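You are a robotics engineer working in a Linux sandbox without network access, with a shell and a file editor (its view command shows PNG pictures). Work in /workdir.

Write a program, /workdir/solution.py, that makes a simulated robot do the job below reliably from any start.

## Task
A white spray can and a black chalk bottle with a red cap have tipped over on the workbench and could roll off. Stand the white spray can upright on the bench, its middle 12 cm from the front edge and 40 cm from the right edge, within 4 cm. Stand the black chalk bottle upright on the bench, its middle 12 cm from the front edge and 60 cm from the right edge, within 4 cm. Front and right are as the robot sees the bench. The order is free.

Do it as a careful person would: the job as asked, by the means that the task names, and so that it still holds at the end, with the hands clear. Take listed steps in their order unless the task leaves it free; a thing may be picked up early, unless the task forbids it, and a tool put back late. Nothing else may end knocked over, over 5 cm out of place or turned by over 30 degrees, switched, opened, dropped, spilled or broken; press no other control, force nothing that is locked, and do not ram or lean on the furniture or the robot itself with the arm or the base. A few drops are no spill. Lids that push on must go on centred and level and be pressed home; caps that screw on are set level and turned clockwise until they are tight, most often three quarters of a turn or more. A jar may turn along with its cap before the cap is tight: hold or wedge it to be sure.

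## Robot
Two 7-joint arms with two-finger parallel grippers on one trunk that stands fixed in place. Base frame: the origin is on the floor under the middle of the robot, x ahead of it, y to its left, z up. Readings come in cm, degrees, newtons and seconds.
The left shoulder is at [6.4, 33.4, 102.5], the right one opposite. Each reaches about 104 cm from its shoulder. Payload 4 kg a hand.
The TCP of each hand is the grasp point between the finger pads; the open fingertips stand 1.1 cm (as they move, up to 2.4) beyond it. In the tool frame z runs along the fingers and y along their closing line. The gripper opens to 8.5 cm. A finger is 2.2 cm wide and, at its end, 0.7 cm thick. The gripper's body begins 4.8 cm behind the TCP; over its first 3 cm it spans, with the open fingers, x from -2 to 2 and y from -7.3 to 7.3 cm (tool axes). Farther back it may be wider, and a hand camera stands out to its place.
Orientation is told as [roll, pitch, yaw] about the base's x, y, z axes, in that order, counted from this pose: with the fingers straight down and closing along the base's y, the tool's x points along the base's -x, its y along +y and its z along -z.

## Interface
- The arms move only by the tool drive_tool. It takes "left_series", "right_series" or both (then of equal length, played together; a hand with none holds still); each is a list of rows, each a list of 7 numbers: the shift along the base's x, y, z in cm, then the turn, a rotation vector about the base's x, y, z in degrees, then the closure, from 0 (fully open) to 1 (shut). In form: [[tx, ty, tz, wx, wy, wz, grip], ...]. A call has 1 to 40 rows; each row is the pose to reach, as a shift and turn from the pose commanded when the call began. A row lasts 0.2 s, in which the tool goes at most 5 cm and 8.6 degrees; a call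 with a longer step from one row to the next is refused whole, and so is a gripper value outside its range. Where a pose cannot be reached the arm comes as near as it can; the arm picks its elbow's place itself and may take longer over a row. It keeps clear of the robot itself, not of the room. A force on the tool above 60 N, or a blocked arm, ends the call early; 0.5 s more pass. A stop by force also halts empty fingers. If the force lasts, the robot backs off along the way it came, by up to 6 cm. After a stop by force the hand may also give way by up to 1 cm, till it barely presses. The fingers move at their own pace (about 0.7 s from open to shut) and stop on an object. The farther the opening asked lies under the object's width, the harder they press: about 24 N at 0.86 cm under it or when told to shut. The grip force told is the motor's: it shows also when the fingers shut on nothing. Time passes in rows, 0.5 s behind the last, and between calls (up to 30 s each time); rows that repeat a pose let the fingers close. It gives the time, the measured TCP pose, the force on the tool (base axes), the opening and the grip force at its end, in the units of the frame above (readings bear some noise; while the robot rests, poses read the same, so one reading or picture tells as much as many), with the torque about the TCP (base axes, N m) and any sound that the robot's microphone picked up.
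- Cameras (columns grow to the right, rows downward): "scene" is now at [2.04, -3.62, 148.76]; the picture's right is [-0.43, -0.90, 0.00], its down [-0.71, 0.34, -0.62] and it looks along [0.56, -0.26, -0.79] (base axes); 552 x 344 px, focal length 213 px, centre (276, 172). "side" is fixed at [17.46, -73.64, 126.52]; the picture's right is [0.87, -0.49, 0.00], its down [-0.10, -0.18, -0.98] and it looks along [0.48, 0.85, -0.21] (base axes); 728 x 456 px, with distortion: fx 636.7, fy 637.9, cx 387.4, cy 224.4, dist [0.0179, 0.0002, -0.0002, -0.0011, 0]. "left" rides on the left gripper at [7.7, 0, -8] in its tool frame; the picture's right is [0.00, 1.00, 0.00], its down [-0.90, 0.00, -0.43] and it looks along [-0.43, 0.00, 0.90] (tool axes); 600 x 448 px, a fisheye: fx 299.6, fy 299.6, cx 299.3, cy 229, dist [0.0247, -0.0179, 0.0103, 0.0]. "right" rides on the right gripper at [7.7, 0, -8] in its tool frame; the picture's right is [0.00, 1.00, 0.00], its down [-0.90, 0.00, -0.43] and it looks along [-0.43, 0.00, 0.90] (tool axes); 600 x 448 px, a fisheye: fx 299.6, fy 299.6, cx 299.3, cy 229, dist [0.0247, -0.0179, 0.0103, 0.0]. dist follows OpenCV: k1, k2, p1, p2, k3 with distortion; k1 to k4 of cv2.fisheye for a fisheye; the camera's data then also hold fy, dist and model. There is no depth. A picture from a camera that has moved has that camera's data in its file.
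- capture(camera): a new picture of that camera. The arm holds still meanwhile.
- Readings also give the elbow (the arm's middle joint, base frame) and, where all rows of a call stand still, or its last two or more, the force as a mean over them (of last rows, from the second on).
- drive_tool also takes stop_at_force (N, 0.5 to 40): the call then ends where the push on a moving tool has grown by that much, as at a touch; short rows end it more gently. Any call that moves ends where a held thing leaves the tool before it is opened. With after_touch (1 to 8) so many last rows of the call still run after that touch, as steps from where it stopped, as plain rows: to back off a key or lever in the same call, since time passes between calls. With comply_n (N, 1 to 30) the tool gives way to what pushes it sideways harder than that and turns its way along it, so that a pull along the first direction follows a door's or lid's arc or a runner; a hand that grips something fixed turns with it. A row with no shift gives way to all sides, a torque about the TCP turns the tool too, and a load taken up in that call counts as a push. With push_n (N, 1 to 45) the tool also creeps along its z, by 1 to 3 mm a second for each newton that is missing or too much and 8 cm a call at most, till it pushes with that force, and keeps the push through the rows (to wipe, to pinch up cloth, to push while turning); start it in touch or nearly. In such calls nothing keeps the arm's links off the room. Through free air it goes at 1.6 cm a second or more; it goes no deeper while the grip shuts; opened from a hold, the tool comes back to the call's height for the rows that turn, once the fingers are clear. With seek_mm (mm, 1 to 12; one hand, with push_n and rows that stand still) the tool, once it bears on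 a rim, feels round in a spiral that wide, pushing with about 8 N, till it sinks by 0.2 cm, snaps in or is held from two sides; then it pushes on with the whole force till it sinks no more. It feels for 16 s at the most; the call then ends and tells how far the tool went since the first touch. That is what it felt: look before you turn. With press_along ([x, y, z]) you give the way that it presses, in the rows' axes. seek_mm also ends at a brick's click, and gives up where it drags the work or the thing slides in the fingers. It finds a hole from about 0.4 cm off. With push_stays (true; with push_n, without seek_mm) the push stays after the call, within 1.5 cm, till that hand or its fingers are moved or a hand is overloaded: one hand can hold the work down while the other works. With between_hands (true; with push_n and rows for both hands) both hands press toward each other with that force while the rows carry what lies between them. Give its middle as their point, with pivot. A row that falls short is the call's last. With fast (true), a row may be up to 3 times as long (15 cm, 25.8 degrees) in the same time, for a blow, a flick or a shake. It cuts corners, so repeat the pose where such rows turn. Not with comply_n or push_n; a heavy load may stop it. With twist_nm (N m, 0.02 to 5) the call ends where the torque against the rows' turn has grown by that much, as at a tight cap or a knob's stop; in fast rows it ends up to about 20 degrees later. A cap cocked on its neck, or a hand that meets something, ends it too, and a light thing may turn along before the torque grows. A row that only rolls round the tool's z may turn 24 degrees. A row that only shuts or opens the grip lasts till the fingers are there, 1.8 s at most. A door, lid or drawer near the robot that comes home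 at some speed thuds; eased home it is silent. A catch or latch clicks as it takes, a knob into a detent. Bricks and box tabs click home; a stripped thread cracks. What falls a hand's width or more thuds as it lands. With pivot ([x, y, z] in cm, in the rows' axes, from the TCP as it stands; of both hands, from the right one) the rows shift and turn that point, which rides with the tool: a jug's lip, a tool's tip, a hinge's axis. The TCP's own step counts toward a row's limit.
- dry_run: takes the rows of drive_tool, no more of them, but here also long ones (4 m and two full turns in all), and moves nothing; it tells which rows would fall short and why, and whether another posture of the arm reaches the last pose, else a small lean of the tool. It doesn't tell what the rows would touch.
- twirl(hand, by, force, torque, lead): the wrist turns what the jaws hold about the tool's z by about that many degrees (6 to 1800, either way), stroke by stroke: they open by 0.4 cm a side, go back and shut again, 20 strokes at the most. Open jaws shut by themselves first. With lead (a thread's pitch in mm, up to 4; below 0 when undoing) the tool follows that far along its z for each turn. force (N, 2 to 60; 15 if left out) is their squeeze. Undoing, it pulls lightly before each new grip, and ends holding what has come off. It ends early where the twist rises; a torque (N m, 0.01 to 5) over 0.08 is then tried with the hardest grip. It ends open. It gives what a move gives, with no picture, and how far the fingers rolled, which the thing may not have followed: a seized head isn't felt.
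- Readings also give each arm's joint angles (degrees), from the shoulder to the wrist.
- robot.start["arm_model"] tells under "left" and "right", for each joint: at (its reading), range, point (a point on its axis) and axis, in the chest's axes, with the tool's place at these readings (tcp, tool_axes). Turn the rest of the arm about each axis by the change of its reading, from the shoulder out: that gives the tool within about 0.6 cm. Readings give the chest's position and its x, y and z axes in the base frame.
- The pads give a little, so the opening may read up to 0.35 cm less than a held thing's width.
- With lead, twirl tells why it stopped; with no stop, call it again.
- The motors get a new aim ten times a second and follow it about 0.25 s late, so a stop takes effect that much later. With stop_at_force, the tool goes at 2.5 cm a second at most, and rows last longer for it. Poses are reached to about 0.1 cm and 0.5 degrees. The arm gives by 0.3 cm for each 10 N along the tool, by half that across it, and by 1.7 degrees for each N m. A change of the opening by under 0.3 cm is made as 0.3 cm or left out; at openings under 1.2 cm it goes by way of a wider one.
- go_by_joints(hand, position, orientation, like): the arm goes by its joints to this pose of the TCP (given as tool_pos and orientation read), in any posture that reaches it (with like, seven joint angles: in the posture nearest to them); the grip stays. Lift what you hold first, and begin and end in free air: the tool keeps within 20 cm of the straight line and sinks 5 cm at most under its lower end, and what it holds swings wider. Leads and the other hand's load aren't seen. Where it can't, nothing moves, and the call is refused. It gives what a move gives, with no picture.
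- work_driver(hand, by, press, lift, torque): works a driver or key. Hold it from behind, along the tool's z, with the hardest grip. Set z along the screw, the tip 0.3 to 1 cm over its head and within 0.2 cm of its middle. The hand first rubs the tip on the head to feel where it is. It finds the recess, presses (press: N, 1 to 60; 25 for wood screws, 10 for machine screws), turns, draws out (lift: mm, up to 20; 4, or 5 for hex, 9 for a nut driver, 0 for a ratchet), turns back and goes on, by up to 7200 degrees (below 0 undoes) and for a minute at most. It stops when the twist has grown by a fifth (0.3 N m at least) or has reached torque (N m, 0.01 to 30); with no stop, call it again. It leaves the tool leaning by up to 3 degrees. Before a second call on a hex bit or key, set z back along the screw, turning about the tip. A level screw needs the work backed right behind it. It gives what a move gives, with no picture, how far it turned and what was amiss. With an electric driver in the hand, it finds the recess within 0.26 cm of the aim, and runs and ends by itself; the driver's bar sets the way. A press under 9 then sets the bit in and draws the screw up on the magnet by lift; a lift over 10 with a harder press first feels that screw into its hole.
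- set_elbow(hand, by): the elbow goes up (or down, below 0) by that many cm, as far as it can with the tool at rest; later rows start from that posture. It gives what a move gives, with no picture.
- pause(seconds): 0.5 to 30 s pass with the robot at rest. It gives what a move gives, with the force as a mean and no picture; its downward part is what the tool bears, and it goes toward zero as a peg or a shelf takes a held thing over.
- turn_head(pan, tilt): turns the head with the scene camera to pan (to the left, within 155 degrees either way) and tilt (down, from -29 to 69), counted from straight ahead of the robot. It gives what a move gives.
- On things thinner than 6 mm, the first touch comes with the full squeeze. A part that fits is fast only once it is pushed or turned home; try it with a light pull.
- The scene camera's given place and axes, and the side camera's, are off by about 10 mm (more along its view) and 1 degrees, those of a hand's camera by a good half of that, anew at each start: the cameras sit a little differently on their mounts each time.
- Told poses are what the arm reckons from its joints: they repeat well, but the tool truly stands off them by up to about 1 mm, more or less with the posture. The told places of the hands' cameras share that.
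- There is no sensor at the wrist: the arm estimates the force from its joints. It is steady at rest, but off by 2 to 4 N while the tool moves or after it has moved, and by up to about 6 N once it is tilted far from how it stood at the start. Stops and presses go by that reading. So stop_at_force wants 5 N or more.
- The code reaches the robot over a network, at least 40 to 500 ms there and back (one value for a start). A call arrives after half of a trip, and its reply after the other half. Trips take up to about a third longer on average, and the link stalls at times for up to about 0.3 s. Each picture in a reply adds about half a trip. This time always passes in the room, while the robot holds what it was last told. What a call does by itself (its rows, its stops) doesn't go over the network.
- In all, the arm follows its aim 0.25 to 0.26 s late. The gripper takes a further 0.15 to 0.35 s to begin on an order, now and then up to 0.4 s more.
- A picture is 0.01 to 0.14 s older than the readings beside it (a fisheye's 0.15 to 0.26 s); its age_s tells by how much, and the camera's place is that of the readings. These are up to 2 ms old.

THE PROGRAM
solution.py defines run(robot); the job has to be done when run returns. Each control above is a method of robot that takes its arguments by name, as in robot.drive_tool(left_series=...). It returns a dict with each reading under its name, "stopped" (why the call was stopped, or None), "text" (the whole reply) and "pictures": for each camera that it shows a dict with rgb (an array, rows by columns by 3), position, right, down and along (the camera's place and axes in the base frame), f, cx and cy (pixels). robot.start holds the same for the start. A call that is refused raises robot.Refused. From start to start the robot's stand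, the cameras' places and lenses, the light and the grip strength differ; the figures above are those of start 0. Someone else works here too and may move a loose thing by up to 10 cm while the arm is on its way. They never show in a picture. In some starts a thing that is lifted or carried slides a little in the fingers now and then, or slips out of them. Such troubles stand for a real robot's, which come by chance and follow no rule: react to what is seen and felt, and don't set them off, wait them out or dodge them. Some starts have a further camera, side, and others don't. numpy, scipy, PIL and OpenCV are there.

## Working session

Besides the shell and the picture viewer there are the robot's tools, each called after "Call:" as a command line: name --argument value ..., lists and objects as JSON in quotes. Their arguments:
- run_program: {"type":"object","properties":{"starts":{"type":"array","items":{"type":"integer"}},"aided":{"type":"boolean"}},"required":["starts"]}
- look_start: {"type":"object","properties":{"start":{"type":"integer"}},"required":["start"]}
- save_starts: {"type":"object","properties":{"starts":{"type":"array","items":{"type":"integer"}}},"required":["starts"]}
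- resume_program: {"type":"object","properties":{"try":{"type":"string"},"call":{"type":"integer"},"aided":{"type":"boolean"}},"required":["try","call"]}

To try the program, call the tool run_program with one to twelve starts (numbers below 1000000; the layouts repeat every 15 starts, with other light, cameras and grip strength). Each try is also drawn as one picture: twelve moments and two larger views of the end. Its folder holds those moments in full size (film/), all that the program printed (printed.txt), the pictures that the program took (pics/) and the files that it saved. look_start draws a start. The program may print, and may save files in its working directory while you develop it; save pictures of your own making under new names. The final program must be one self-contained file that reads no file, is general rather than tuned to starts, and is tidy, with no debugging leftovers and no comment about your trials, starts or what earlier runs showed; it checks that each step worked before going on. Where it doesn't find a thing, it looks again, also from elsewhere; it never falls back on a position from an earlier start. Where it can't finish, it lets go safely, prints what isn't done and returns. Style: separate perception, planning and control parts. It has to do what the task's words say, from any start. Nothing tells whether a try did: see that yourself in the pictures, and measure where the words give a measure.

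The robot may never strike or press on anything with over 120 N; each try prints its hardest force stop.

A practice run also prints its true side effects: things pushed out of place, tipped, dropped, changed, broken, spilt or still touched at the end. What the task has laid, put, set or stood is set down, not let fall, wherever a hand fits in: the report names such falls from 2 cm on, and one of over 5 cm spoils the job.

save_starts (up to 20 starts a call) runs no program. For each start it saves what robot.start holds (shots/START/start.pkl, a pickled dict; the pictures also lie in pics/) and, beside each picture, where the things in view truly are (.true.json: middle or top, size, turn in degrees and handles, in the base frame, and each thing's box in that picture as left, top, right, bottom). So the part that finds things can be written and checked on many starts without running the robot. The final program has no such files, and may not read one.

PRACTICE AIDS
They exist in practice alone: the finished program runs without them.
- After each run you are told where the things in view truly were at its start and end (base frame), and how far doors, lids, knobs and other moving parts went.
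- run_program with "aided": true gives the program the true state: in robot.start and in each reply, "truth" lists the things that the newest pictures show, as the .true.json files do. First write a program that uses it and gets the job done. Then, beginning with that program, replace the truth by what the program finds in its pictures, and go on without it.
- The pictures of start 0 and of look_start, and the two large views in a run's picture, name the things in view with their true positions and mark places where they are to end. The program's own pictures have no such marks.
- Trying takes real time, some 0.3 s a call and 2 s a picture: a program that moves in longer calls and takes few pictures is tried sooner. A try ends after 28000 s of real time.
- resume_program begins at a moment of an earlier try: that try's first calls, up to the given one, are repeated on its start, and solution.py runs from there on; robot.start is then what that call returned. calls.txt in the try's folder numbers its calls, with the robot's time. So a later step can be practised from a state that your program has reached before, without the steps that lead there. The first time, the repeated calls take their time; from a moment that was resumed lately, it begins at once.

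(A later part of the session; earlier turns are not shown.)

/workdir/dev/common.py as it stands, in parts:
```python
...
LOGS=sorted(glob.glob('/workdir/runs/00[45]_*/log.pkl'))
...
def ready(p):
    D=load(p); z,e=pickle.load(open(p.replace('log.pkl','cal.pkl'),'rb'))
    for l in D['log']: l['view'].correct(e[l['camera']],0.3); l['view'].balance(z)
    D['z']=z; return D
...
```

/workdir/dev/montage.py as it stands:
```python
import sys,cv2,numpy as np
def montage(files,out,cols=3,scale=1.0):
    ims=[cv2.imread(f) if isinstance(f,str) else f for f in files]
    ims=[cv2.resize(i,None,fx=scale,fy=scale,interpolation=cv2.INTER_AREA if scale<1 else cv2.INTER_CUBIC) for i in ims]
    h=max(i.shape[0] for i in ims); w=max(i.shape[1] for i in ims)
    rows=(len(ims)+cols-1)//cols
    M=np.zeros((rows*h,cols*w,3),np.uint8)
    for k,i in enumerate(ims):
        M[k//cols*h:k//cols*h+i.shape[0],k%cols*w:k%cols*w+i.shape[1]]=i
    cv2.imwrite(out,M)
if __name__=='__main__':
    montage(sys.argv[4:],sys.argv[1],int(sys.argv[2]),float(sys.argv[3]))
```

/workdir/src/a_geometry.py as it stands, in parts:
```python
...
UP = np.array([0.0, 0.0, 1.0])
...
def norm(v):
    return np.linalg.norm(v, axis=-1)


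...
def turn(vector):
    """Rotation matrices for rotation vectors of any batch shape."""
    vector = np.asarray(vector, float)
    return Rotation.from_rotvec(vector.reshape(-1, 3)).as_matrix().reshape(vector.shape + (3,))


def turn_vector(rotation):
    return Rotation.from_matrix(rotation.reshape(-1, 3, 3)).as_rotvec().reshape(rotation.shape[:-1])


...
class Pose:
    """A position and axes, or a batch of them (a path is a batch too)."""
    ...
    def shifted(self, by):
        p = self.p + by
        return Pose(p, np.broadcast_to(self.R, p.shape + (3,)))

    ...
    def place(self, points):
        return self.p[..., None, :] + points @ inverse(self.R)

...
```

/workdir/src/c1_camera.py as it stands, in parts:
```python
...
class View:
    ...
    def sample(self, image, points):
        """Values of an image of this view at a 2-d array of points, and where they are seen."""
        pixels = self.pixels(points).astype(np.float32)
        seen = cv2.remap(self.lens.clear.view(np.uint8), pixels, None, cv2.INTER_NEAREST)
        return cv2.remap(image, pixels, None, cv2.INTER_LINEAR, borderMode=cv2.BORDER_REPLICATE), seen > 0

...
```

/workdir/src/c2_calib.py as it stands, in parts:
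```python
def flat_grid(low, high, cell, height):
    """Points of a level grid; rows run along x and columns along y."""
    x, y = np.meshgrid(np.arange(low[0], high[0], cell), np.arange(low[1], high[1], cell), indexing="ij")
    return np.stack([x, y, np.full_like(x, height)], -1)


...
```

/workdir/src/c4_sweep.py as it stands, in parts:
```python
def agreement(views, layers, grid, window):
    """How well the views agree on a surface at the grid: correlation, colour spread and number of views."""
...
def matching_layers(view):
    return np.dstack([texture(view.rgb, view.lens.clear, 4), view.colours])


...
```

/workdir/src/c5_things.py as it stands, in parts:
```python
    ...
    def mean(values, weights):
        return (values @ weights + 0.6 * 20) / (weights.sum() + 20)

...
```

```bash
cd /workdir; cat src/c1_camera.py src/c2_calib.py src/c3_relief.py src/c4_sweep.py
```

```text
# ======================================================================================
# Perception
# ======================================================================================

class Lens:
    """Maps between a camera's own axes and its pixels; `clear` marks the pixels that show the room."""

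    def __init__(self, picture):
        self.focal = np.array([picture["f"], picture.get("fy", picture["f"])])
        self.centre = np.array([picture["cx"], picture["cy"]])
        self.size = np.array(picture["rgb"].shape[1::-1])
        self.slants = np.linspace(0, 1.45, 400)
        if picture.get("model") == "fisheye":
            self.radii = self.slants * np.polyval([*picture["dist"][::-1], 1.0], self.slants ** 2)
            widest = 1.0
        else:
            self.radii, widest = np.tan(self.slants), 1.4
        self.all_rays = self.rays(np.stack(np.meshgrid(*map(np.arange, self.size)), -1)).astype(np.float32)
        self.clear = self.all_rays[..., 2] > np.cos(widest)

    def pixels(self, points):
        aside = np.maximum(np.hypot(points[..., 0], points[..., 1]), 1e-9)
        radius = np.interp(np.arctan2(aside, points[..., 2]), self.slants, self.radii)
        return points[..., :2] * (radius / aside)[..., None] * self.focal + self.centre

    def rays(self, pixels):
        flat = (pixels - self.centre) / self.focal
        slant = np.interp(norm(flat), self.radii, self.slants)[..., None]
        return np.concatenate([unit(flat) * np.sin(slant), np.cos(slant)], -1)

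    def sees(self, points):
        pixels = np.rint(self.pixels(points)).astype(int)
        inside = np.clip(pixels, 1, self.size - 2)
        return (pixels == inside).all(-1) & self.clear[inside[..., 1], inside[..., 0]]

    def block(self, solids, margin):
        """Mark as hidden what lies behind convex solids, each given as points in the camera's axes."""
        hidden = np.zeros(self.clear.shape, np.uint8)
        spikes = np.concatenate([np.eye(3), -np.eye(3)]) * margin
        for points in solids:
            points = (points[:, None] + spikes).reshape(-1, 3)
            points = points[points[:, 2] > 0.3]
            if len(points) > 2:
                cv2.fillConvexPoly(hidden, cv2.convexHull(self.pixels(points).astype(np.int32)), 1)
        self.clear = self.clear & (hidden == 0)


class View:
    """One picture with the pose it was taken from and the robot's own solids at that time."""

    def __init__(self, camera, picture, solids):
        self.camera, self.picture, self.solids = camera, picture, solids
        self.rgb = cv2.GaussianBlur(picture["rgb"].astype(np.float32), (0, 0), 0.7)
        axes = np.column_stack([picture["right"], picture["down"], picture["along"]])
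        self.told = Pose(np.array(picture["position"], float), Rotation.from_matrix(axes).as_matrix())
        self.correct(np.zeros(6), 0.9)

    def moved(self, error):
        """The camera's pose if its mount is off by this shift and turn (in its own axes)."""
        return Pose(self.told.p + self.told.R @ error[:3], self.told.R @ turn(error[3:]))

    def correct(self, error, margin):
        self.pose, self.lens = self.moved(error), Lens(self.picture)
        self.lens.block([self.pose.local(points) for points in self.solids], margin)

    def pixels(self, points):
        return self.lens.pixels((points - self.pose.p) @ self.pose.R)

    def sees(self, points):
        return self.lens.sees((points - self.pose.p) @ self.pose.R)

    def sample(self, image, points):
        """Values of an image of this view at a 2-d array of points, and where they are seen."""
        pixels = self.pixels(points).astype(np.float32)
        seen = cv2.remap(self.lens.clear.view(np.uint8), pixels, None, cv2.INTER_NEAREST)
        return cv2.remap(image, pixels, None, cv2.INTER_LINEAR, borderMode=cv2.BORDER_REPLICATE), seen > 0

    def balance(self, top):
        """Log colours relative to the bench's wood, which fills most of the view near the camera."""
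        logs = np.log(self.rgb + 8)
        ahead = np.r_[max(self.pose.p[0], 60.0), self.pose.p[1]]
        values, seen = self.sample(logs, flat_grid(ahead - (15, 40), ahead + (15, 40), 1.0, top))
        self.colours = logs - np.median(values[seen] if seen.any() else logs[self.lens.clear], 0)


def flat_grid(low, high, cell, height):
    """Points of a level grid; rows run along x and columns along y."""
    x, y = np.meshgrid(np.arange(low[0], high[0], cell), np.arange(low[1], high[1], cell), indexing="ij")
    return np.stack([x, y, np.full_like(x, height)], -1)


def blur(image, sigma):
    return cv2.GaussianBlur(image, (0, 0), sigma)


def texture(rgb, seen, sigma):
    """Local contrast of the brightness, free of exposure and soft shadows."""
    bright = np.log(rgb @ np.float32([0.2, 0.4, 0.4]) + 12)
    weight = seen.astype(np.float32)
    cover = blur(weight, sigma) + 1e-4
    detail = (bright - blur(bright * weight, sigma) / cover) * weight
    return detail / np.sqrt(blur(detail ** 2, sigma) / cover + 0.006 ** 2)


def match_marks(views):
    """Marks seen in two views, as rows of (view, view) and of (ray, ray) in the cameras' axes."""
    finder, found = cv2.SIFT_create(2500, contrastThreshold=0.02, edgeThreshold=15), []
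    for view in views:
        eye = view.pose.p
        grid = flat_grid(eye - 62, eye + 62, 0.2, eye[2] - 45)
        rgb, seen = view.sample(view.rgb, grid)
        image = np.clip(128 + 45 * texture(rgb, seen, 8), 0, 255).astype(np.uint8)
        marks, traits = finder.detectAndCompute(image, cv2.erode(seen.view(np.uint8), np.ones((13, 13))))
        places = grid[0, 0] + np.array([[m.pt[1] - 0.25, m.pt[0] - 0.25, 0] for m in marks]).reshape(-1, 3) * 0.2
        found.append((unit(places - eye) @ view.pose.R, np.radians([m.angle for m in marks]), traits))
    pairs, rays = [], []
    for (i, (rays_i, angles_i, traits_i)), (j, (rays_j, angles_j, traits_j)) in itertools.combinations(enumerate(found), 2):
        if min(len(rays_i), len(rays_j)) < 2 or not 5 < norm(views[i].pose.p - views[j].pose.p) < 60:
            continue
        for best, second in cv2.BFMatcher().knnMatch(traits_i, traits_j, k=2):
            aligned = np.cos(angles_i[best.queryIdx] - angles_j[best.trainIdx]) > 0.95
            if aligned and best.distance < 0.8 * second.distance:
                pairs.append((i, j))
                rays.append((rays_i[best.queryIdx], rays_j[best.trainIdx]))
    return np.array(pairs, int).reshape(-1, 2), np.array(rays).reshape(-1, 2, 3)


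def calibrate(views):
    """The bench's height and each camera's mount error, from marks on the bench that views share."""
    cameras = sorted({view.camera for view in views})
    pairs, rays = match_marks(views)

    def mismatch(unknown, use):
        errors = dict(zip(cameras, unknown[1:].reshape(-1, 6)))
        poses = chain(*(view.moved(errors[view.camera]) for view in views))[pairs[use]]
        lines = apply(poses.R, rays[use])
        hits = poses.p + lines * ((unknown[0] - poses.p[..., 2]) / lines[..., 2])[..., None]
        return (hits[:, 0] - hits[:, 1])[:, :2]

    told = np.zeros(6 * len(cameras))
    heights = np.arange(45.0, min(view.pose.p[2] for view in views) - 15, 0.5)
    votes = [(norm(mismatch(np.r_[height, told], slice(None))) < 1.2).sum() for height in heights]
    unknown = np.r_[heights[np.argmax(votes)], told]
    spread = np.tile([0.6] * 3 + [0.012] * 3, len(cameras))
    for limit in (2.5, 1.0, 0.4, 0.25):
        use = norm(mismatch(unknown, slice(None))) < limit
        if use.sum() < 40:
            raise Trouble("the bench top is not in sight")
        unknown = optimize.least_squares(
            lambda u: np.r_[mismatch(u, use).ravel(), 0.1 * u[1:] / spread], unknown, loss="cauchy", f_scale=limit / 3).x
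    print(len(pairs),use.sum(),norm(mismatch(unknown,use)).mean().round(3)) #DEBUG
    return unknown[0], dict(zip(cameras, unknown[1:].reshape(-1, 6)))


class Relief:
    """Height map of the bench and of what lies on it."""
    CELL = 0.25
    CORNER = np.array([15.0, -110.0])
    RADII = (0.0, 0.25, 0.5, 0.75, 1.0, 1.5, 2.0, 3.0, 4.5, 6.5, 9.0)

    def __init__(self, top):
        self.top = top
        self.heights = np.zeros((460, 880), np.float32)
        self.refresh()

    def refresh(self):
        discs = [cv2.getStructuringElement(cv2.MORPH_ELLIPSE, (2 * round(r / self.CELL) + 1,) * 2) for r in self.RADII]
        self.grown = np.stack([cv2.dilate(self.heights, disc) for disc in discs], -1)

    def cells(self, points):
        index = np.rint((points[..., :2] - self.CORNER) / self.CELL).astype(int)
        return tuple(np.moveaxis(np.clip(index, 0, np.array(self.heights.shape) - 1), -1, 0))

    def clearance(self, points):
        """Distance from each point to the surface, negative under it."""
        over = (points[..., 2:] - self.top).astype(np.float32) - self.grown[self.cells(points)]
        room = np.sqrt((np.maximum(over, 0) ** 2 + np.float32(self.RADII) ** 2).min(-1))
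        return np.where(over[..., 0] < 0, over[..., 0], np.minimum(room, 11.0))


def agreement(views, layers, grid, window):
    """How well the views agree on a surface at the grid: correlation, colour spread and number of views."""
    count, total, squares = (np.zeros(grid.shape[:2] + (4,), np.float32) for _ in range(3))
    for view, layer in zip(views, layers):
        values, seen = view.sample(layer, grid)
        values *= seen[..., None]
        count += seen[..., None]
        total += values
        squares += values ** 2
    others = np.maximum(count - 1, 0)
    shared = blur(((total ** 2 - squares) / np.maximum(count, 1))[..., 0], window)
    whole = blur((others * squares / np.maximum(count, 1))[..., 0], window)
    variance = (squares - total ** 2 / np.maximum(count, 1)) / np.maximum(others, 1)
    return shared / (whole + 0.05), np.sqrt(np.maximum(variance[..., 1:], 0).mean(-1)), count[..., 0]


def matching_layers(view):
    return np.dstack([texture(view.rgb, view.lens.clear, 4), view.colours])


def smooth_costs(costs, step_cost, jump_cost):
    """Semi-global smoothing of a cost volume (rows by columns by heights)."""
    total = np.zeros_like(costs)
    for axis, direction in itertools.product((0, 1), (1, -1)):
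        lines, sums = (np.moveaxis(volume, axis, 0)[::direction] for volume in (costs, total))
        run = np.zeros_like(lines[0])
        for line, out in zip(lines, sums):
            run -= run.min(-1, keepdims=True)
            run = line + np.minimum(np.minimum(run, ndimage.minimum_filter1d(run, 3) + step_cost), jump_cost)
            out += run
    return total


def sweep_heights(views, grid, highest):
    """Height of the surface over each point of a grid on the bench, and where enough views show it."""
    layers = [matching_layers(view) for view in views]
    heights = np.arange(0, highest, 0.4, dtype=np.float32)
    costs, counts = [], []
    for height in heights:
        correlation, spread, count = agreement(views, layers, grid + UP * height, 1.6)
        cost = 1 - np.clip(correlation, 0, 1) + blur(np.minimum(spread / 0.25, 1), 0.8) + 0.3 / np.maximum(count, 1)
        costs.append(np.where(count >= 3, cost, 1.6) + 0.008 * height)
        counts.append(count)
    best = smooth_costs(np.stack(costs, -1).astype(np.float32), 0.5, 2.5).argmin(-1)
    return cv2.medianBlur(heights[best], 5), counts[0] >= 3
```

```bash
cd /workdir; cat src/c5_things.py src/e_control.py
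```

```text
def ramp(values, low, high):
    return np.clip((values - low) / (high - low), 0, 1)


def likeness(view, shape):
    """For each pixel, how much it looks like any part of the shape, and like its cap."""
    red, green, blue = np.moveaxis(view.colours, -1, 0)
    if shape is CAN:
        pale = ramp(blue - red, 0.11, 0.28) * ramp(np.maximum(green, blue), -0.8, -0.45)
        return np.dstack([pale, pale])
    black = ramp(blue - red + 0.11 * ramp(green, -0.9, -1.3), 0.06, 0.2) * ramp(green, 0.0, -0.35)
    cap = ramp(red - green, 0.3, 0.52)
    return np.dstack([np.maximum(black, cap), cap])


def ray_gaps(thing, eyes, rays):
    """By how much rays pass the thing's body and its cap; negative where they hit."""
    offset = eyes - thing.base
    height, climb = dot(offset, thing.axis), dot(rays, thing.axis)
    climb = np.where(np.abs(climb) < 1e-4, 1e-4, climb)
    aside, drift = offset - height[..., None] * thing.axis, rays - climb[..., None] * thing.axis
    square, cross, pace = dot(aside, aside), dot(aside, drift), dot(drift, drift) + 1e-9

    def radial(distance):
        distance = np.maximum(distance, 0)
        return np.sqrt(np.maximum(square + 2 * cross * distance + pace * distance ** 2, 0))

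    nearest = np.maximum(-cross / pace, 0)
    passing, gaps = height + climb * nearest, []
    for profile in (thing.shape.body, thing.shape.cap):
        heights, radii = np.array(profile).T
        gap = np.maximum(radial(nearest) - np.interp(passing, heights, radii),
                         np.maximum(heights[0] - passing, passing - heights[-1]))
        for ring, radius in profile:
            gap = np.minimum(gap, radial((ring - height) / climb) - radius)
        gaps.append(gap)
    return gaps


def silhouette(thing, eyes, rays, softness):
    """Soft masks of the whole thing and of the visible part of its cap."""
    body, cap = (ramp(gap, softness, -softness) for gap in ray_gaps(thing, eyes, rays))
    cap_in_front = dot(rays, thing.axis) < 0
    return np.minimum(body + cap, 1), np.where(cap_in_front, cap, cap * (1 - body))


def pixels_near(thing, views, band, others=()):
    """Eyes, rays and likenesses of a sample of the pixels on the thing and in a band round it."""
    samples = []
    for view in views:
        rays = view.lens.all_rays @ view.pose.R.T
        near = view.lens.clear & (np.minimum(*ray_gaps(thing, view.pose.p, rays)) < band)
        for other in others:
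            if norm(other.middle - view.pose.p) < norm(thing.middle - view.pose.p):
                near[near] = np.minimum(*ray_gaps(other, view.pose.p, rays[near])) > 0.4
        index = np.flatnonzero(near)
        index = np.random.default_rng(0).permutation(index)[:3000]
        samples.append((np.tile(view.pose.p, (len(index), 1)), rays.reshape(-1, 3)[index],
                        likeness(view, thing.shape).reshape(-1, 2)[index]))
    return [np.concatenate(column) for column in zip(*samples)]


def fit_thing(guess, views, leeway, axes=np.eye(3), others=()):
    """The pose near the guess whose outline fits the pictures best, and a match from 0 to 1.

    leeway: the shifts and turns to expect along and about the given axes.
    """
    def posed(change):
        axis = turn(axes @ change[3:]) @ guess.axis
        return Thing(guess.shape, guess.middle + axes @ change[:3] - axis * guess.shape.length / 2, axis)

    def misfit(scaled):
        whole, cap = silhouette(posed(scaled * leeway), eyes, rays, softness)
        parts = [whole - looks[:, 0]] + ([cap - looks[:, 1]] if guess.shape is BOTTLE else [])
        return np.concatenate(parts + [1.5 * scaled])

    scaled = np.zeros(6)
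    for band, softness in ((3.0, 0.9), (1.2, 0.2)):
        eyes, rays, looks = pixels_near(posed(scaled * leeway), views, band, others)
        if len(rays) < 150:
            return guess, 0.0
        scaled = optimize.least_squares(misfit, scaled, max_nfev=25, xtol=1e-4, ftol=1e-5).x
    thing = posed(scaled * leeway)
    whole, cap = silhouette(thing, eyes, rays, softness)

    def mean(values, weights):
        return (values @ weights + 0.6 * 20) / (weights.sum() + 20)

    fill = min(mean(looks[:, 0], whole), mean(looks[:, 1], cap) + 0.1)
    return thing, float(fill - looks[:, 0] @ (1 - whole) / ((1 - whole).sum() + 20))


def cap_contrast(thing, views):
    """How much darker the can's cap end is than its base end; negative if it is taken the wrong way round."""
    contrasts = []
    for view in views:
        toward = frame(thing.axis, view.pose.p - thing.middle)
        height, angle = np.meshgrid(np.linspace(1.2, 4.2, 10), np.linspace(-0.8, 0.8, 12))
        patch = thing.at(height) + heading(angle) @ toward.T * thing.shape.radius
        ends = [view.sample(view.colours, patch + thing.axis * shift) for shift in (0, thing.shape.length - 5.4)]
        if all(seen.mean() > 0.7 for _, seen in ends):
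            contrasts.append(np.subtract(*(np.percentile(colours[seen].mean(-1), 65) for colours, seen in ends)))
    return np.mean(contrasts) if contrasts else 0.0


def spot_candidates(shape, views, top, low, high, count):
    """The likeliest poses of the shape, lying or standing, between two corners on the bench."""
    cell, likes, layers = 0.5, [likeness(view, shape) for view in views], {}
    grid = flat_grid(low, high, cell, top)

    def layer(height):
        if height not in layers:
            values, seen = map(np.array, zip(*(v.sample(like, grid + UP * height) for v, like in zip(views, likes))))
            layers[height] = blur((values * seen[..., None]).sum(0) / (seen.sum(0)[..., None] + 0.3), 0.7)
        return layers[height]

    def mean_at(points, part):
        total = 0
        for x, y, z in points:
            total += cv2.warpAffine(layer(round(z, 1))[..., part], np.float32([[1, 0, -y / cell], [0, 1, -x / cell]]),
                                    grid.shape[1::-1], flags=cv2.INTER_NEAREST)
        return total / len(points)

    def rows(heights, radii, angles):
        return np.array([(r * np.cos(a), r * np.sin(a), h) for h, r in zip(heights, radii) for a in angles])

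    along, found = np.linspace(0.8, shape.length - 0.8, 8), []
    for axis in [*heading(np.arange(36) * np.pi / 18), UP]:
        standing = bool(axis[2] > 0.5)
        base = UP * 0.0 if standing else UP * shape.radius - axis * shape.length / 2
        pose = Pose(base, frame(axis, np.array([1.0, 0, 0]) if standing else np.cross(UP, axis)))
        angles = np.arange(4) * np.pi / 2 if standing else (0, np.pi)
        around = rows(along, shape.radius_at(along) + 2.0, angles)
        ends = np.array([[0, 0, -2.5], [0, 0, shape.length + 2.5]])[standing:]
        score = (np.minimum(mean_at(pose.place(rows(along, shape.radius_at(along) * 0.6, angles)), 0),
                            mean_at(pose.place(rows([shape.length - 1.1], [0.5], angles)), 1) + 0.1)
                 - 0.5 * mean_at(pose.place(around), 0) - 0.2 * mean_at(pose.place(ends), 0))
        for _ in range(count):
            row, column = np.unravel_index(score.argmax(), score.shape)
            found.append((score[row, column], Thing(shape, grid[row, column] + base, axis)))
            score[max(row - 12, 0):row + 13, max(column - 12, 0):column + 13] = -1
    best = []
    for score, thing in sorted(found, key=lambda entry: -entry[0]):
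        if score > 0.2 and all(norm(thing.middle - other.middle) > 4.0 for other in best):
            best.append(thing); print('   cand',round(score,2),thing.middle,thing.axis) if VERBOSE and len(best)<=count else 0 #DEBUG
    return best[:count]


RESTING_LEEWAY = np.array([3.0, 3.0, 0.3, 0.08, 0.08, 0.5])


def find_thing(shape, views, top, low, high, others=()):
    """The shape's pose between two corners on the bench, or None."""
    fits = [fit_thing(guess, views, RESTING_LEEWAY, others=others)
            for guess in spot_candidates(shape, views, top, low, high, 3)]
    if VERBOSE: print('   fits',[(t.middle.round(1),round(m,2)) for t,m in fits]) #DEBUG
    thing, match = max(fits, key=lambda fit: fit[1], default=(None, 0.0))
    if match < 0.5:
        return None
    if VERBOSE and shape is CAN: print('   cap',cap_contrast(thing, views)) #DEBUG
    if shape is CAN and cap_contrast(thing, views) < 0:
        return Thing(shape, thing.at(shape.length), -thing.axis)
    return thing


# ======================================================================================
# Control
# ======================================================================================

class Hands:
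    """Moves and grips through the robot's interface; keeps the newest readings."""
    BRISK, GENTLE, SLOW, CREEP = (4.0, 0.13), (2.2, 0.085), (0.9, 0.04), (0.2, 0.02)    # cm and radians a row

    def __init__(self, robot):
        self.robot, self.readings = robot, robot.start
        self.closure = dict.fromkeys(HANDS, 0.0)

    def pose(self, hand):
        turned = Rotation.from_euler("xyz", self.readings[f"{hand}_orientation"], degrees=True)
        return Pose(np.array(self.readings[f"{hand}_tool_pos"]), turned.as_matrix() @ FINGERS_DOWN)

    def joints(self, hand):
        return np.radians(self.readings[f"{hand}_joint angles"])

    def opening(self, hand):
        return self.readings[f"{hand}_opening"]

    def is_at(self, hand, goal, tolerance):
        pose = self.pose(hand)
        return norm(pose.p - goal.p) + 10 * norm(turn_vector(pose.R @ goal.R.T)) < tolerance

    def rows(self, hand, path):
        origin = self.pose(hand)
        turns = np.degrees(turn_vector(path.R @ origin.R.T))
        return np.column_stack([path.p - origin.p, turns, np.full(len(path), self.closure[hand])])

    def drive(self, hand, rows, **options):
        """One call; returns why it was stopped, or None."""
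        self.readings = self.robot.drive_tool(**{f"{hand}_series": np.round(rows, 3).tolist()}, **options)
        return self.readings["stopped"]

    def move(self, hand, path, pace, **options):
        """Follow a path from where the hand is, easing in and out; returns why it was stopped, or None."""
        path = chain(self.pose(hand), path)
        steps = np.maximum(norm(np.diff(path.p, axis=0)) / pace[0],
                           norm(turn_vector(path.R[1:] @ inverse(path.R[:-1]))) / pace[1])
        due = np.concatenate([[0], np.cumsum(steps + 1e-6)])
        count = int(np.ceil(due[-1])) + 2
        speed = np.minimum(np.minimum(np.arange(count), np.arange(count)[::-1]) + 1, 3)
        times = np.minimum(np.cumsum(speed) / speed.sum() * due[-1], due[-1])
        ahead = Pose(np.column_stack([np.interp(times, due, column) for column in path.p.T]),
                     Slerp(due, Rotation.from_matrix(path.R))(times).as_matrix())
        while len(ahead):
            rows = self.rows(hand, ahead[:40])
            rows = rows[:max(1, np.cumprod(norm(rows[:, 3:6]) < 160).sum())]
            jumps = np.diff(rows[:, :6], axis=0, prepend=0)
            if norm(jumps[0, :3]) > 4.9 or norm(jumps[0, 3:]) > 8.5:
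                return "fell behind its path"
            rows = rows[:np.cumprod(norm(jumps[:, 3:]) <= 8.5).sum()]
            stopped = self.drive(hand, rows, **options)
            if stopped:
                return stopped
            ahead = ahead[len(rows):]
        return None

    def can_follow(self, hand, path):
        """Whether the robot expects to reach every pose of the path."""
        picks = np.unique(np.linspace(0, len(path) - 1, 40).round().astype(int))
        try:
            reply = self.robot.dry_run(**{f"{hand}_series": np.round(self.rows(hand, path[picks]), 3).tolist()})
        except self.robot.Refused:
            return False
        return "fall short" not in reply["text"]

    def swing_to(self, hand, goal, joints):
        """Go by the joints into a given posture; returns whether the robot did."""
        angles = Rotation.from_matrix(goal.R @ FINGERS_DOWN).as_euler("xyz", degrees=True)
        try:
            self.readings = self.robot.go_by_joints(hand=hand, position=goal.p.tolist(), orientation=angles.tolist(),
                                                    like=np.degrees(joints).tolist())
        except self.robot.Refused:
            return False
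        return self.is_at(hand, goal, 2.0)

    def set_opening(self, hand, opening):
        self.closure[hand] = float(np.clip(1 - opening / FULL_OPENING, 0, 1))
        self.drive(hand, [[0.0] * 6 + [self.closure[hand]]] * 3)

    def wait(self, seconds):
        self.readings = self.robot.pause(seconds=seconds)

    def picture(self, camera):
        return self.robot.capture(camera=camera)["pictures"][camera]
```

```bash
cd /workdir; cat src/d_planning.py dev/gather.py dev/common.py dev/t_edge.py
```

```text
# ======================================================================================
# Planning
# ======================================================================================

class Arm:
    """Kinematics of one arm for batches of joint angles."""
    LEVER = 30.0    # a miss by this length weighs as much as one by a radian
    BENT = np.array([0.0, 0.5, 0.0, 1.0, 0.0, 1.2, 0.0])

    def __init__(self, start, hand):
        model = start["arm_model"][hand]
        chest = Pose(np.array(start["chest position"]), np.array(start["chest axes"]).T)
        self.rest = np.radians(model["at"])
        self.low, self.high = np.radians(model["range"]).T
        self.points = chest.place(np.array(model["point"]))
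        self.hinges = unit(np.array(model["axis"]) @ chest.R.T)
        tool_axes = np.array(model["tool_axes"]) @ chest.R.T
        self.tool = Pose(chest.place(np.array([model["tcp"]]))[0], frame(tool_axes[2], tool_axes[0]))
        self.shoulder = self.points[1]
        self.reach = norm(self.points[3] - self.points[1]) + norm(self.points[5] - self.points[3])
        self.wrist_length = norm(self.tool.p - self.points[5])

    def forward(self, q):
        """The tool's pose, and a point and the axis of each joint."""
        rotation, shift = np.broadcast_to(np.eye(3), (len(q), 3, 3)), np.zeros((len(q), 3))
        points, hinges = [], []
        for point, hinge, angle in zip(self.points, self.hinges, (q - self.rest).T):
            points.append(rotation @ point + shift)
            hinges.append(rotation @ hinge)
            rotation = rotation @ turn(hinge * angle[:, None])
            shift = points[-1] - rotation @ point
        return Pose(rotation @ self.tool.p + shift, rotation @ self.tool.R), np.stack(points, 1), np.stack(hinges, 1)

    def solve(self, q, goal, steps):
        """Joint angles near q for the goals, with the elbow up and off the joints' ends; and the miss."""
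        for step in range(steps + 1):
            tool, points, hinges = self.forward(q)
            miss = np.concatenate([(goal.p - tool.p) / self.LEVER, turn_vector(goal.R @ inverse(tool.R))], -1)
            if step == steps:
                return q, norm(miss) * self.LEVER
            jacobian = np.concatenate([np.cross(hinges, tool.p[:, None] - points) / self.LEVER, hinges], -1)
            drift = 0.15 * (np.exp((self.low - q) / 0.2) - np.exp((q - self.high) / 0.2))
            drift[:, :3] += 0.003 * np.cross(hinges[:, :3], points[:, 3:4] - points[:, :3])[..., 2]
            rest = miss - apply(inverse(jacobian), drift)
            gram = inverse(jacobian) @ jacobian + 1e-3 * np.eye(6)
            change = drift + (jacobian @ np.linalg.solve(gram, rest[..., None]))[..., 0]
            change *= np.minimum(1.0, 0.5 / np.maximum(np.abs(change).max(-1, keepdims=True), 1e-9))
            q = np.clip(q + change, self.low, self.high)

    def slack(self, q, miss):
        """The least angle that a joint has left; negative where the pose is missed."""
        return np.where(miss < 0.5, np.minimum(q - self.low, self.high - q).min(-1), -1.0)

    def spare_reach(self, poses):
        return self.reach - norm(poses.backed(self.wrist_length).p - self.shoulder)

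    def outward(self, points):
        return unit(level(points - self.shoulder))

    def leaning(self, points, lean, twist):
        """Tool poses that lean away from the shoulder; with no twist the camera is on the far side."""
        outward, lean = self.outward(points), np.asarray(lean)[..., None]
        along = outward * np.sin(lean) - UP * np.cos(lean)
        return Pose(points, turn(along * np.asarray(twist)[..., None]) @ frame(along, outward + UP * lean))

    def posture(self, goals):
        """Elbow-up joint angles for each goal, and their slack."""
        q = np.tile(self.BENT, (len(goals), 1))
        q[:, 0] = swing(self.outward(self.forward(q[:1])[0].p), self.outward(goals.p))[:, 2] * self.hinges[0, 2]
        q, miss = self.solve(q, goals, 20)
        return q, self.slack(q, miss)

    def follow(self, q, paths):
        """Joint angles along each path (paths by steps), and the least slack on each."""
        q = np.broadcast_to(q, (len(paths), 7))
        postures, slacks = [], []
        for step in range(paths.p.shape[1]):
            q, miss = self.solve(q, paths[:, step], 5)
            postures.append(q)
            slacks.append(self.slack(q, miss))
        return np.stack(postures, 1), np.stack(slacks, 1)

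    def links(self, q):
        """Centres of balls of BALL_RADIUS that cover the arm from its upper half to the flange."""
        points = self.forward(q.reshape(-1, 7))[1]
        spans = [(1, 3, (0.5, 0.75)), (3, 5, (0, 0.25, 0.5, 0.75)), (5, 6, (0, 0.4, 0.7))]
        balls = [points[:, a] + (points[:, b] - points[:, a]) * share for a, b, shares in spans for share in shares]
        return np.stack(balls, 1).reshape(q.shape[:-1] + (-1, 3))


class Obstacles:
    """What a hand has to keep clear of: the bench with its clutter, round things and the other arm."""

    def __init__(self, relief, things, balls):
        self.relief, self.things, self.balls = relief, things, balls

    def clearance(self, points):
        """The least distance from any of the points (last batch axis) to an obstacle."""
        room = self.relief.clearance(points)
        for thing in self.things:
            room = np.minimum(room, thing.distance(points))
        sparse = points[..., ::1 + points.shape[-2] // 40, :]
        return np.minimum(room.min(-1), norm(sparse[..., None, :] - self.balls).min((-1, -2)) - BALL_RADIUS - 2.0)

    def arm_clearance(self, arm, q, poses, opening):
        hand = self.clearance(poses.place(np.concatenate(gripper_parts(opening))))
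        return np.minimum(hand, self.clearance(arm.links(q)) - BALL_RADIUS)


def wanted_clearance(room, path, margin):
    """The margin to keep along paths; it grows from what there is at their two ends."""
    from_start = room[:, :1] + 0.3 * norm(path.p - path.p[:, :1])
    from_end = room[:, -1:] + 0.3 * norm(path.p - path.p[:, -1:])
    return np.minimum(margin, np.minimum(from_start, from_end) - 0.3)


def plan_route(arm, q, start, goal, obstacles, opening):
    """A path for the empty hand through free air, or None."""
    winding, rise, pull, lean = combinations((0, -1, 1), (0, 8, 16, 26), (0, 10), (0, 0.35))
    share = np.linspace(0, 1, 25)
    progress = (share ** 2 * (3 - 2 * share))[:, None]
    bump = np.minimum(1, 4 * np.minimum(share, 1 - share))[:, None]
    tip = swing(start.R[:, 2], goal.R[:, 2])
    twist = turn_vector(inverse(turn(tip) @ start.R) @ goal.R)[2] + 2 * np.pi * winding
    line = start.p + (goal.p - start.p) * progress
    outward = arm.outward(line)
    paths = Pose(line + bump * (rise[:, None, None] * UP - pull[:, None, None] * outward),
                 turn(np.cross(outward, UP) * bump * lean[:, None, None])
                 @ turn(tip * progress) @ start.R @ turn(UP * progress * twist[:, None, None]))
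    postures, slack = arm.follow(q, paths)
    room = obstacles.arm_clearance(arm, postures, paths, opening)
    fine = (room >= wanted_clearance(room, paths, 4.0)).all(1) & (slack[:, 3:].min(1) > 0.03)
    cost = rise + pull + 15 * lean + 10 * np.abs(twist) - 60 * np.minimum(slack[:, 3:].min(1), 0.25)
    return paths[np.argmin(np.where(fine, cost, np.inf))] if fine.any() else None


def plan_viewpoints(arm, lens, mount, target, extent, obstacles, count):
    """Tool poses from which the hand's camera sees a patch round the target from well spread places."""
    azimuth, spread, lean, twist = combinations(np.arange(12) * np.pi / 6, (4, 11, 18), (0.15, 0.4, 0.65, 0.9),
                                                (-1.5, -0.8, 0, 0.8, 1.5))
    eye = target + heading(azimuth) * spread[:, None] + UP * (22 + 0.4 * extent)
    axes = arm.leaning(eye, lean, twist).R
    poses = Pose(eye - apply(axes, mount.p), axes)
    patch = target + np.concatenate([heading(np.arange(10) * np.pi / 5) * extent * part for part in (0.2, 0.6, 1.0)])
    seen = lens.sees(Pose(eye, axes @ mount.R).local(patch)).mean(-1)
    q, slack = arm.posture(poses)
    fine = (slack > 0.15) & (arm.spare_reach(poses) > 1.5) & (seen > 0.6)
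    fine[fine] = obstacles.arm_clearance(arm, q[fine], poses[fine], FULL_OPENING) > 5.0
    poses, eye, merit = poses[fine], eye[fine], (25 * seen - np.abs(twist))[fine]
    chosen, apart = [], -0.3 * norm(level(eye - target))
    for _ in range(min(count, len(poses))):
        chosen.append(np.argmax(merit + np.minimum(apart, 13.0)))
        apart = norm(eye[:, None] - eye[chosen]).min(1)
    return [poses[index] for index in chosen]

import pickle
class Job:
    def __init__(s,robot):
        s.hands=Hands(robot); s.arms={h:Arm(robot.start,h) for h in HANDS}; s.relief=Relief(88.0); s.log=[]; s.robot=robot
    def balls(s,h):
        return np.concatenate([s.arms[h].links(s.hands.joints(h)), s.hands.pose(h).backed(np.array([2.,8.])).p])
    def solids(s):
        out=[]
        sph=unit(combinations((-1,0,1),(-1,0,1),(-1,0,1)).T)*BALL_RADIUS
        for h in HANDS:
            out+=[s.hands.pose(h).place(p) for p in gripper_parts(s.hands.opening(h))]
        return out
    def obstacles(s,h): return Obstacles(s.relief,[],s.balls('left' if h=='right' else 'right'))
    def snap(s,h,tag):
        c=s.robot.capture(camera=h)
        s.log.append(dict(tag=tag,camera=h,picture=c['pictures'][h],truth=c.get('truth'),readings={k:v for k,v in s.hands.readings.items() if k!='pictures'}))
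        return View(h,c['pictures'][h],[s.hands.pose(h).place(p) for p in gripper_parts(s.hands.opening(h))[:5]])
    def travel(s,h,goal):
        path=plan_route(s.arms[h],s.hands.joints(h),s.hands.pose(h),goal,s.obstacles(h),8.5)
        if path is None: print('no route',h,goal.p); return
        st=s.hands.move(h,path,Hands.BRISK)
        q=s.arms[h].posture(goal[None])[0][0]
        print(h,st,s.hands.is_at(h,goal,1),np.degrees(s.hands.joints(h)).round(),np.degrees(q).round(),s.hands.readings['time_s'])
def run(robot):
    j=Job(robot)
    for h,side in zip(HANDS,(1,-1)):
        g=j.arms[h].leaning(np.array([42,side*30,125.]),0.5,0.)
        q=j.arms[h].posture(g[None])[0][0]
        print(h,j.hands.swing_to(h,g,q),np.degrees(q).round(),j.hands.readings[h+'_joint angles'])
    for h,side in zip(HANDS,(1,-1)):
        v=j.snap(h,'survey')
        for x,y,lean,tw in [(48,12,.35,-.9),(60,22,.55,.6),(54,48,.35,-.6),(38,50,.6,.5)]:
            j.travel(h,j.arms[h].leaning(np.array([x,side*y,123.]),lean,tw*side)); v=j.snap(h,'survey')
        if h=='left':
            lens=v.lens; T=j.hands.pose(h); mount=Pose(T.local(v.pose.p[None])[0],T.R.T@v.pose.R)
    tr={t['name']:t for l in j.log for t in l['truth']}
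    for name,ext in (('fly spray can',16),('chalk bottle',11)):
        for g in plan_viewpoints(j.arms['left'],lens,mount,np.array(tr[name]['centre']),ext,j.obstacles('left'),5):
            j.travel('left',g); j.snap('left',name)
    for o in (7.5,6.5,5,8.5):
        j.hands.set_opening('left',o); print(o,j.hands.opening('left'))
    pickle.dump(dict(start={k:v for k,v in robot.start.items()},log=j.log),open('log.pkl','wb'))
import pickle,glob,time,sys
sys.path.insert(0,'/workdir/dev')
from montage import montage
for f in sorted(glob.glob('/workdir/src/[a-e]*.py')): exec(compile(open(f).read(),f,'exec'))
np.set_printoptions(precision=2,suppress=True,linewidth=170)
def rpose(r,h): return Pose(np.array(r[h+'_tool_pos']),Rotation.from_euler('xyz',r[h+'_orientation'],degrees=True).as_matrix()@FINGERS_DOWN)
def load(path):
    D=pickle.load(open(path,'rb'))
    for l in D['log']:
        h=l['camera']; r=l['readings']
        l['view']=View(h,l['picture'],[rpose(r,h).place(p) for p in gripper_parts(r[h+'_opening'])[:5]])
    D['truth']={t['name']+(str(t['size'][0]) if 'offcut' in t['name'] else ''):t for l in D['log'] for t in l['truth']}
    return D
LOGS=sorted(glob.glob('/workdir/runs/00[45]_*/log.pkl'))
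def true_things(tr):
    out={}
    for sh,n,c,h in ((CAN,'fly spray can','fly spray cap',11.8),(BOTTLE,'chalk bottle','chalk bottle cap',5.35)):
        y=np.radians(tr[n]['yaw']); a=np.array([-np.sin(y),np.cos(y),0]); out[sh.name]=Thing(sh,np.array(tr[n]['centre'])-a*h,a)
    return out
def ready(p):
    D=load(p); z,e=pickle.load(open(p.replace('log.pkl','cal.pkl'),'rb'))
    for l in D['log']: l['view'].correct(e[l['camera']],0.3); l['view'].balance(z)
    D['z']=z; return D
def hcolor(H,grid,tr,scale=2):
    im=cv2.applyColorMap(np.clip(np.sqrt(np.maximum(H,0)/28)*255,0,255).astype('uint8'),cv2.COLORMAP_TURBO)
    im=cv2.resize(im,None,fx=scale,fy=scale,interpolation=cv2.INTER_NEAREST); cell=grid[1,0,0]-grid[0,0,0]
    for n,t in tr.items():
        if 'size' in t and 'centre' in t:
            sz=t['size']; y=np.radians(t['yaw'])
            if t['tilt']==90: sz=[sz[0],sz[2]]
            c=np.array([[-1,-1],[1,-1],[1,1],[-1,1]])*np.array(sz[:2])/2@np.array([[np.cos(y),np.sin(y)],[-np.sin(y),np.cos(y)]])+t['centre'][:2]
            uv=((c-grid[0,0,:2])/cell+.5)[:,::-1]*scale
            cv2.polylines(im,[uv.astype(np.int32)],True,(255,255,255),1)
    return im[::-1,::-1].copy()
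def overlay(v,things,crop=None,half=130,scale=2):
    im=np.clip(v.picture['rgb'][...,::-1].astype(float)*(0.7+0.3*v.lens.clear[...,None]),0,255).astype('uint8')
    im=cv2.resize(im,None,fx=scale,fy=scale,interpolation=cv2.INTER_CUBIC)
    rays=v.lens.all_rays@v.pose.R.T
    for th,col in zip(things,[(0,255,0),(255,0,255),(255,255,0),(0,255,255)]):
        for g in ray_gaps(th,v.pose.p,rays):
            m=(cv2.resize(g.astype('float32').clip(-3,3),None,fx=scale,fy=scale)<0).astype('uint8')
            cv2.drawContours(im,cv2.findContours(m,cv2.RETR_LIST,cv2.CHAIN_APPROX_NONE)[0],-1,col,1)
    if crop is not None:
        c=v.pixels(crop[None])[0]*scale; im=cv2.getRectSubPix(im,(2*half*scale,)*2,(float(round(c[0])),float(round(c[1]))))
    return im
def err(th,tr):
    d=th.at(th.shape.length/2)-tr.middle; n=np.cross(UP,tr.axis)
    return np.array([d@tr.axis,d@n,d[2],np.degrees(th.axis@n),np.degrees(th.axis[2])])
from common import *
ims=[]
for p in LOGS:
    D=ready(p); V=[l['view'] for l in D['log']][:10]
    g=flat_grid((30,-90),(80,10),.2,D['z']); L=[matching_layers(v) for v in V]
    c,s,n=agreement(V,L,g,2.5)
    vals,seen=map(np.array,zip(*(v.sample(v.colours,g) for v in V))); mean=(vals*seen[...,None]).sum(0)/np.maximum(seen.sum(0),1)[...,None]
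    a=np.clip(np.exp(mean)*[190,150,110],0,255)[...,::-1].astype('uint8')
    b=np.dstack([np.clip(c,0,1)*255]*3).astype('uint8'); d=np.dstack([np.clip(s/.25,0,1)*255]*3).astype('uint8')
    ims+=[x[::-1,::-1] for x in (a,b,d)]
montage(ims,'m1.png',3,0.9)
```

View /workdir/start0/pics/000_scene.png

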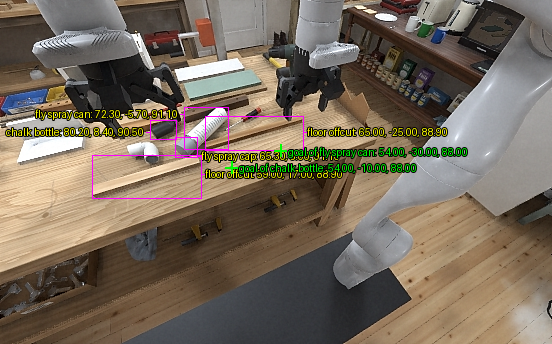

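View /workdir/dev/m1.png

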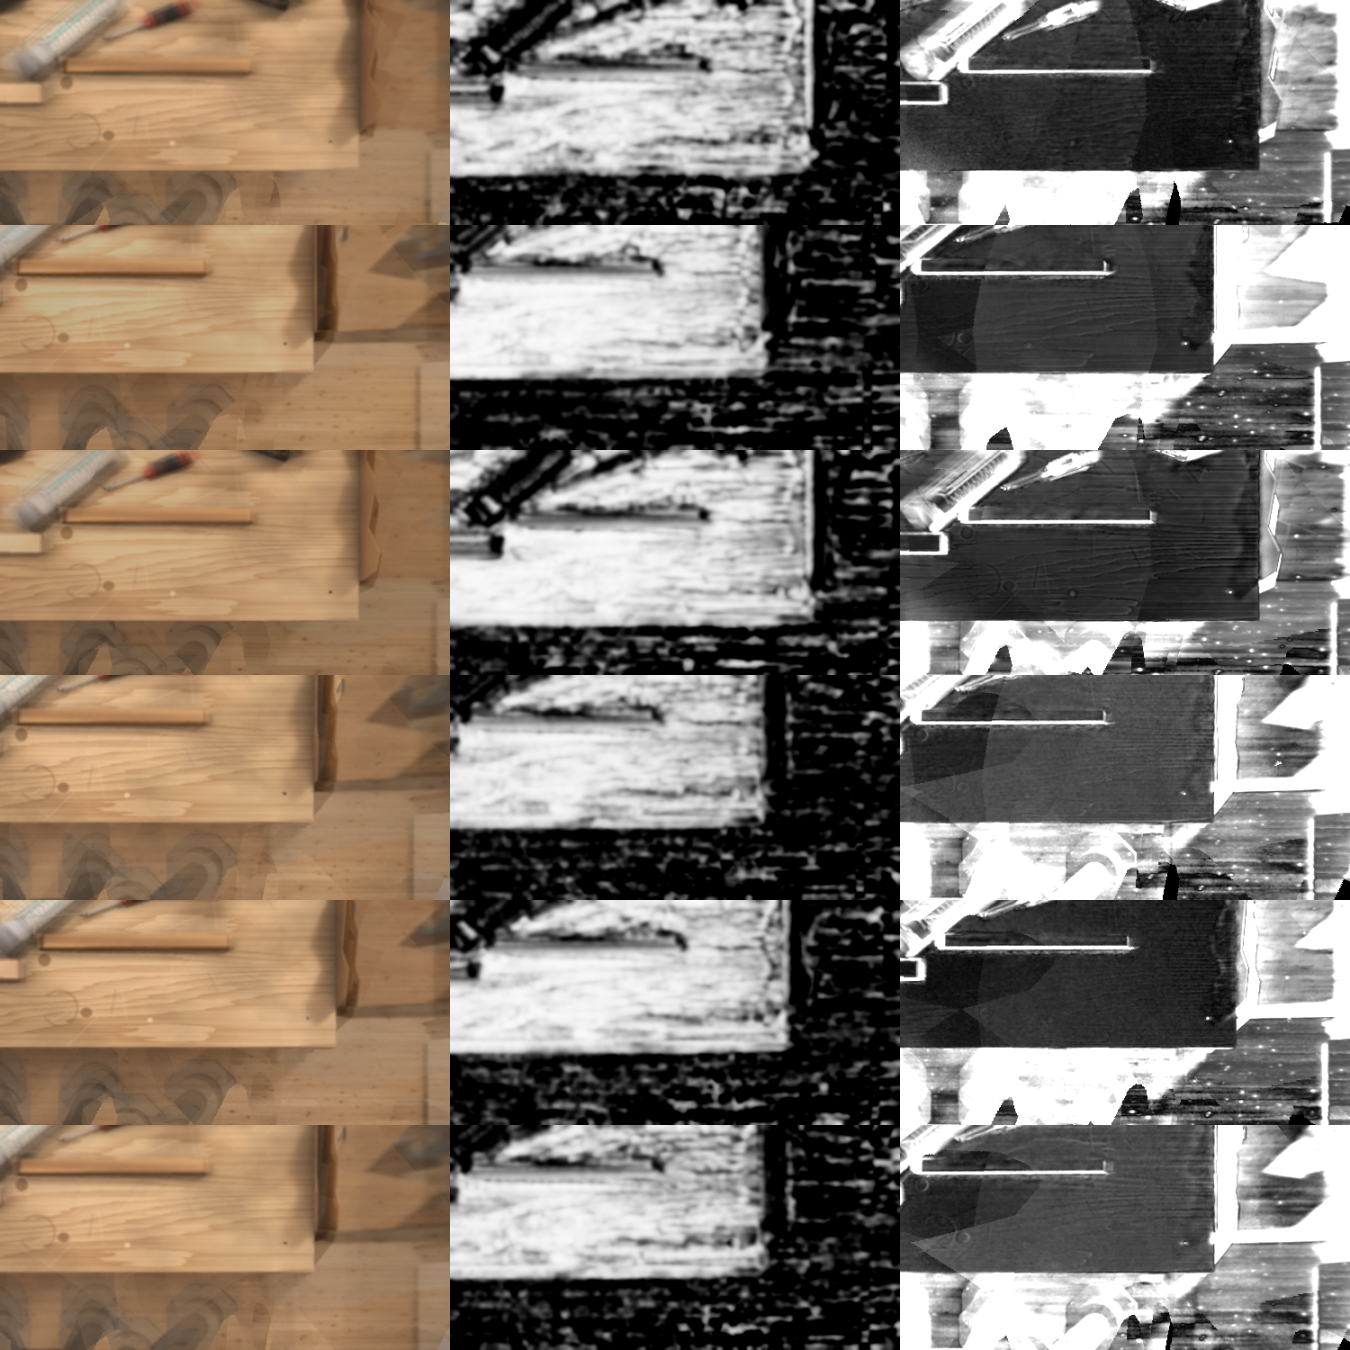

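```bash
cd /workdir; cat > src/c4b_edges.py <<'EOF'


def find_corner(views, top):
    """The bench's front right corner, with x to the back and y to the left along its edges; or None."""
    layers, cell = [matching_layers(view) for view in views], 0.25
    grid = flat_grid((15, -120), (95, 20), cell, top)
    correlation, _, count = agreement(views, layers, grid, 2.5)
    evidence = np.where(count >= 3, np.clip(correlation - 0.4, -0.3, 0.3), 0).astype(np.float32)

    def strip(corner, low, high):
        """Evidence for the bench top in a rectangle given in the corner's axes."""
        points = corner.place(flat_grid(low, high, cell, 0.0))
        return cv2.remap(evidence, ((points - grid[0, 0]) / cell)[..., 1::-1].astype(np.float32), None, cv2.INTER_LINEAR)

    def best_corner(angle):
        middle = Pose(grid.mean((0, 1)), turn(UP * angle))
        behind = strip(middle, (-40, -70), (40, 70))[::-1, ::-1].cumsum(0).cumsum(1)[::-1, ::-1]
        score = behind[:-80] - 0.8 * behind[80:]
        row, column = np.unravel_index(score.argmax(), score.shape)
        return score[row, column], middle.shifted(middle.R @ (row * cell - 40, column * cell - 70, 0))

    corner = max(map(best_corner, np.radians(np.arange(-25, 25.1, 0.5))), key=lambda entry: entry[0])[1]
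    if (strip(corner, (1, 1), (12, 30)).mean() < 0.1 or strip(corner, (-6, 0), (-1, 30)).mean() > -0.1
            or strip(corner, (0, -6), (12, -1)).mean() > -0.1):
        return None

    def sharpest(axis, length):
        """Where the colour changes most across an edge, near to where the evidence ends."""
        across, along = np.meshgrid(np.arange(-1.0, 2.0, 0.1), np.arange(1.0, length, 0.25), indexing="ij")
        points = corner.p + across[..., None] * corner.R[:, axis] + along[..., None] * corner.R[:, 1 - axis]
        colours, seen = map(np.array, zip(*(view.sample(view.colours, points) for view in views)))
        steps = np.diff(colours, axis=1) * seen.all(1)[:, None, :, None]
        return across[norm(steps.sum((0, 2))).argmax(), 0] + 0.05

    return corner.shifted(corner.R @ (sharpest(0, 40.0), sharpest(1, 12.0), 0))
EOF
cat > dev/t_corner.py <<'EOF'
from common import *
for p in LOGS:
    D=ready(p); V=[l['view'] for l in D['log']][:10]
    t=time.time(); c=find_corner(V,D['z']); print(p,c.p,np.degrees(turn_vector(c.R)),time.time()-t)
EOF
cd dev; python t_corner.py
```

```text
/workdir/runs/004_start0/log.pkl [ 42.47 -69.89  88.14] [0. 0. 1.] 0.9989123344421387
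/workdir/runs/005_start1/log.pkl [ 47.73 -59.97  88.11] [0.  0.  1.5] 0.9051568508148193
/workdir/runs/005_start15/log.pkl [ 42.15 -69.89  88.14] [0.  0.  0.5] 0.8902976512908936
/workdir/runs/005_start16/log.pkl [ 47.86 -59.93  88.04] [0. 0. 2.] 0.8836061954498291
/workdir/runs/005_start2/log.pkl [ 47.68 -64.9   87.92] [0. 0. 1.] 0.9785127639770508
/workdir/runs/005_start22/log.pkl [ 47.97 -60.07  87.93] [0. 0. 2.] 0.9779081344604492
```

```bash
cd /workdir; python - <<'EOF'
s=open('src/c4b_edges.py').read()
i=s.index('    def sharpest')
s=s[:i]+'''    def sharpest(corner, axis, length):
        """The greatest change of colour across an edge near to where it is expected, and the corner moved there."""
        across, along = np.meshgrid(np.arange(-1.5, 2.0, 0.1), np.arange(1.0, length, 0.5), indexing="ij")
        points = corner.p + across[..., None] * corner.R[:, axis] + along[..., None] * corner.R[:, 1 - axis]
        colours, seen = map(np.array, zip(*(view.sample(view.colours, points) for view in views)))
        steps = norm((np.diff(colours, axis=1) * seen.all(1)[:, None, :, None]).sum((0, 2)))
        return steps.max(), corner.shifted(corner.R[:, axis] * (across[steps.argmax(), 0] + 0.05))

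    trials = [Pose(corner.p + corner.R[:, 0] * 35 * angle, turn(UP * angle) @ corner.R)
              for angle in np.radians(np.arange(-3.5, 3.6, 0.2))]
    corner = max((sharpest(trial, 0, 70.0) for trial in trials), key=lambda entry: entry[0])[1]
    return sharpest(corner, 1, 12.0)[1]
'''
open('src/c4b_edges.py','w').write(s)
EOF
cd dev; python t_corner.py
```

```text
/workdir/runs/004_start0/log.pkl [ 42.13 -69.8   88.14] [0.  0.  0.1] 1.0171327590942383
/workdir/runs/005_start1/log.pkl [ 47.11 -59.79  88.11] [0. 0. 0.] 0.9772019386291504
/workdir/runs/005_start15/log.pkl [ 41.95 -69.79  88.14] [0. 0. 0.] 1.0105016231536865
/workdir/runs/005_start16/log.pkl [ 47.08 -59.74  88.04] [ 0.   0.  -0.1] 0.9662840366363525
/workdir/runs/005_start2/log.pkl [ 47.24 -64.82  87.92] [0.  0.  0.1] 0.9851341247558594
/workdir/runs/005_start22/log.pkl [ 47.29 -60.    87.93] [0.  0.  0.1] 1.0063304901123047
```

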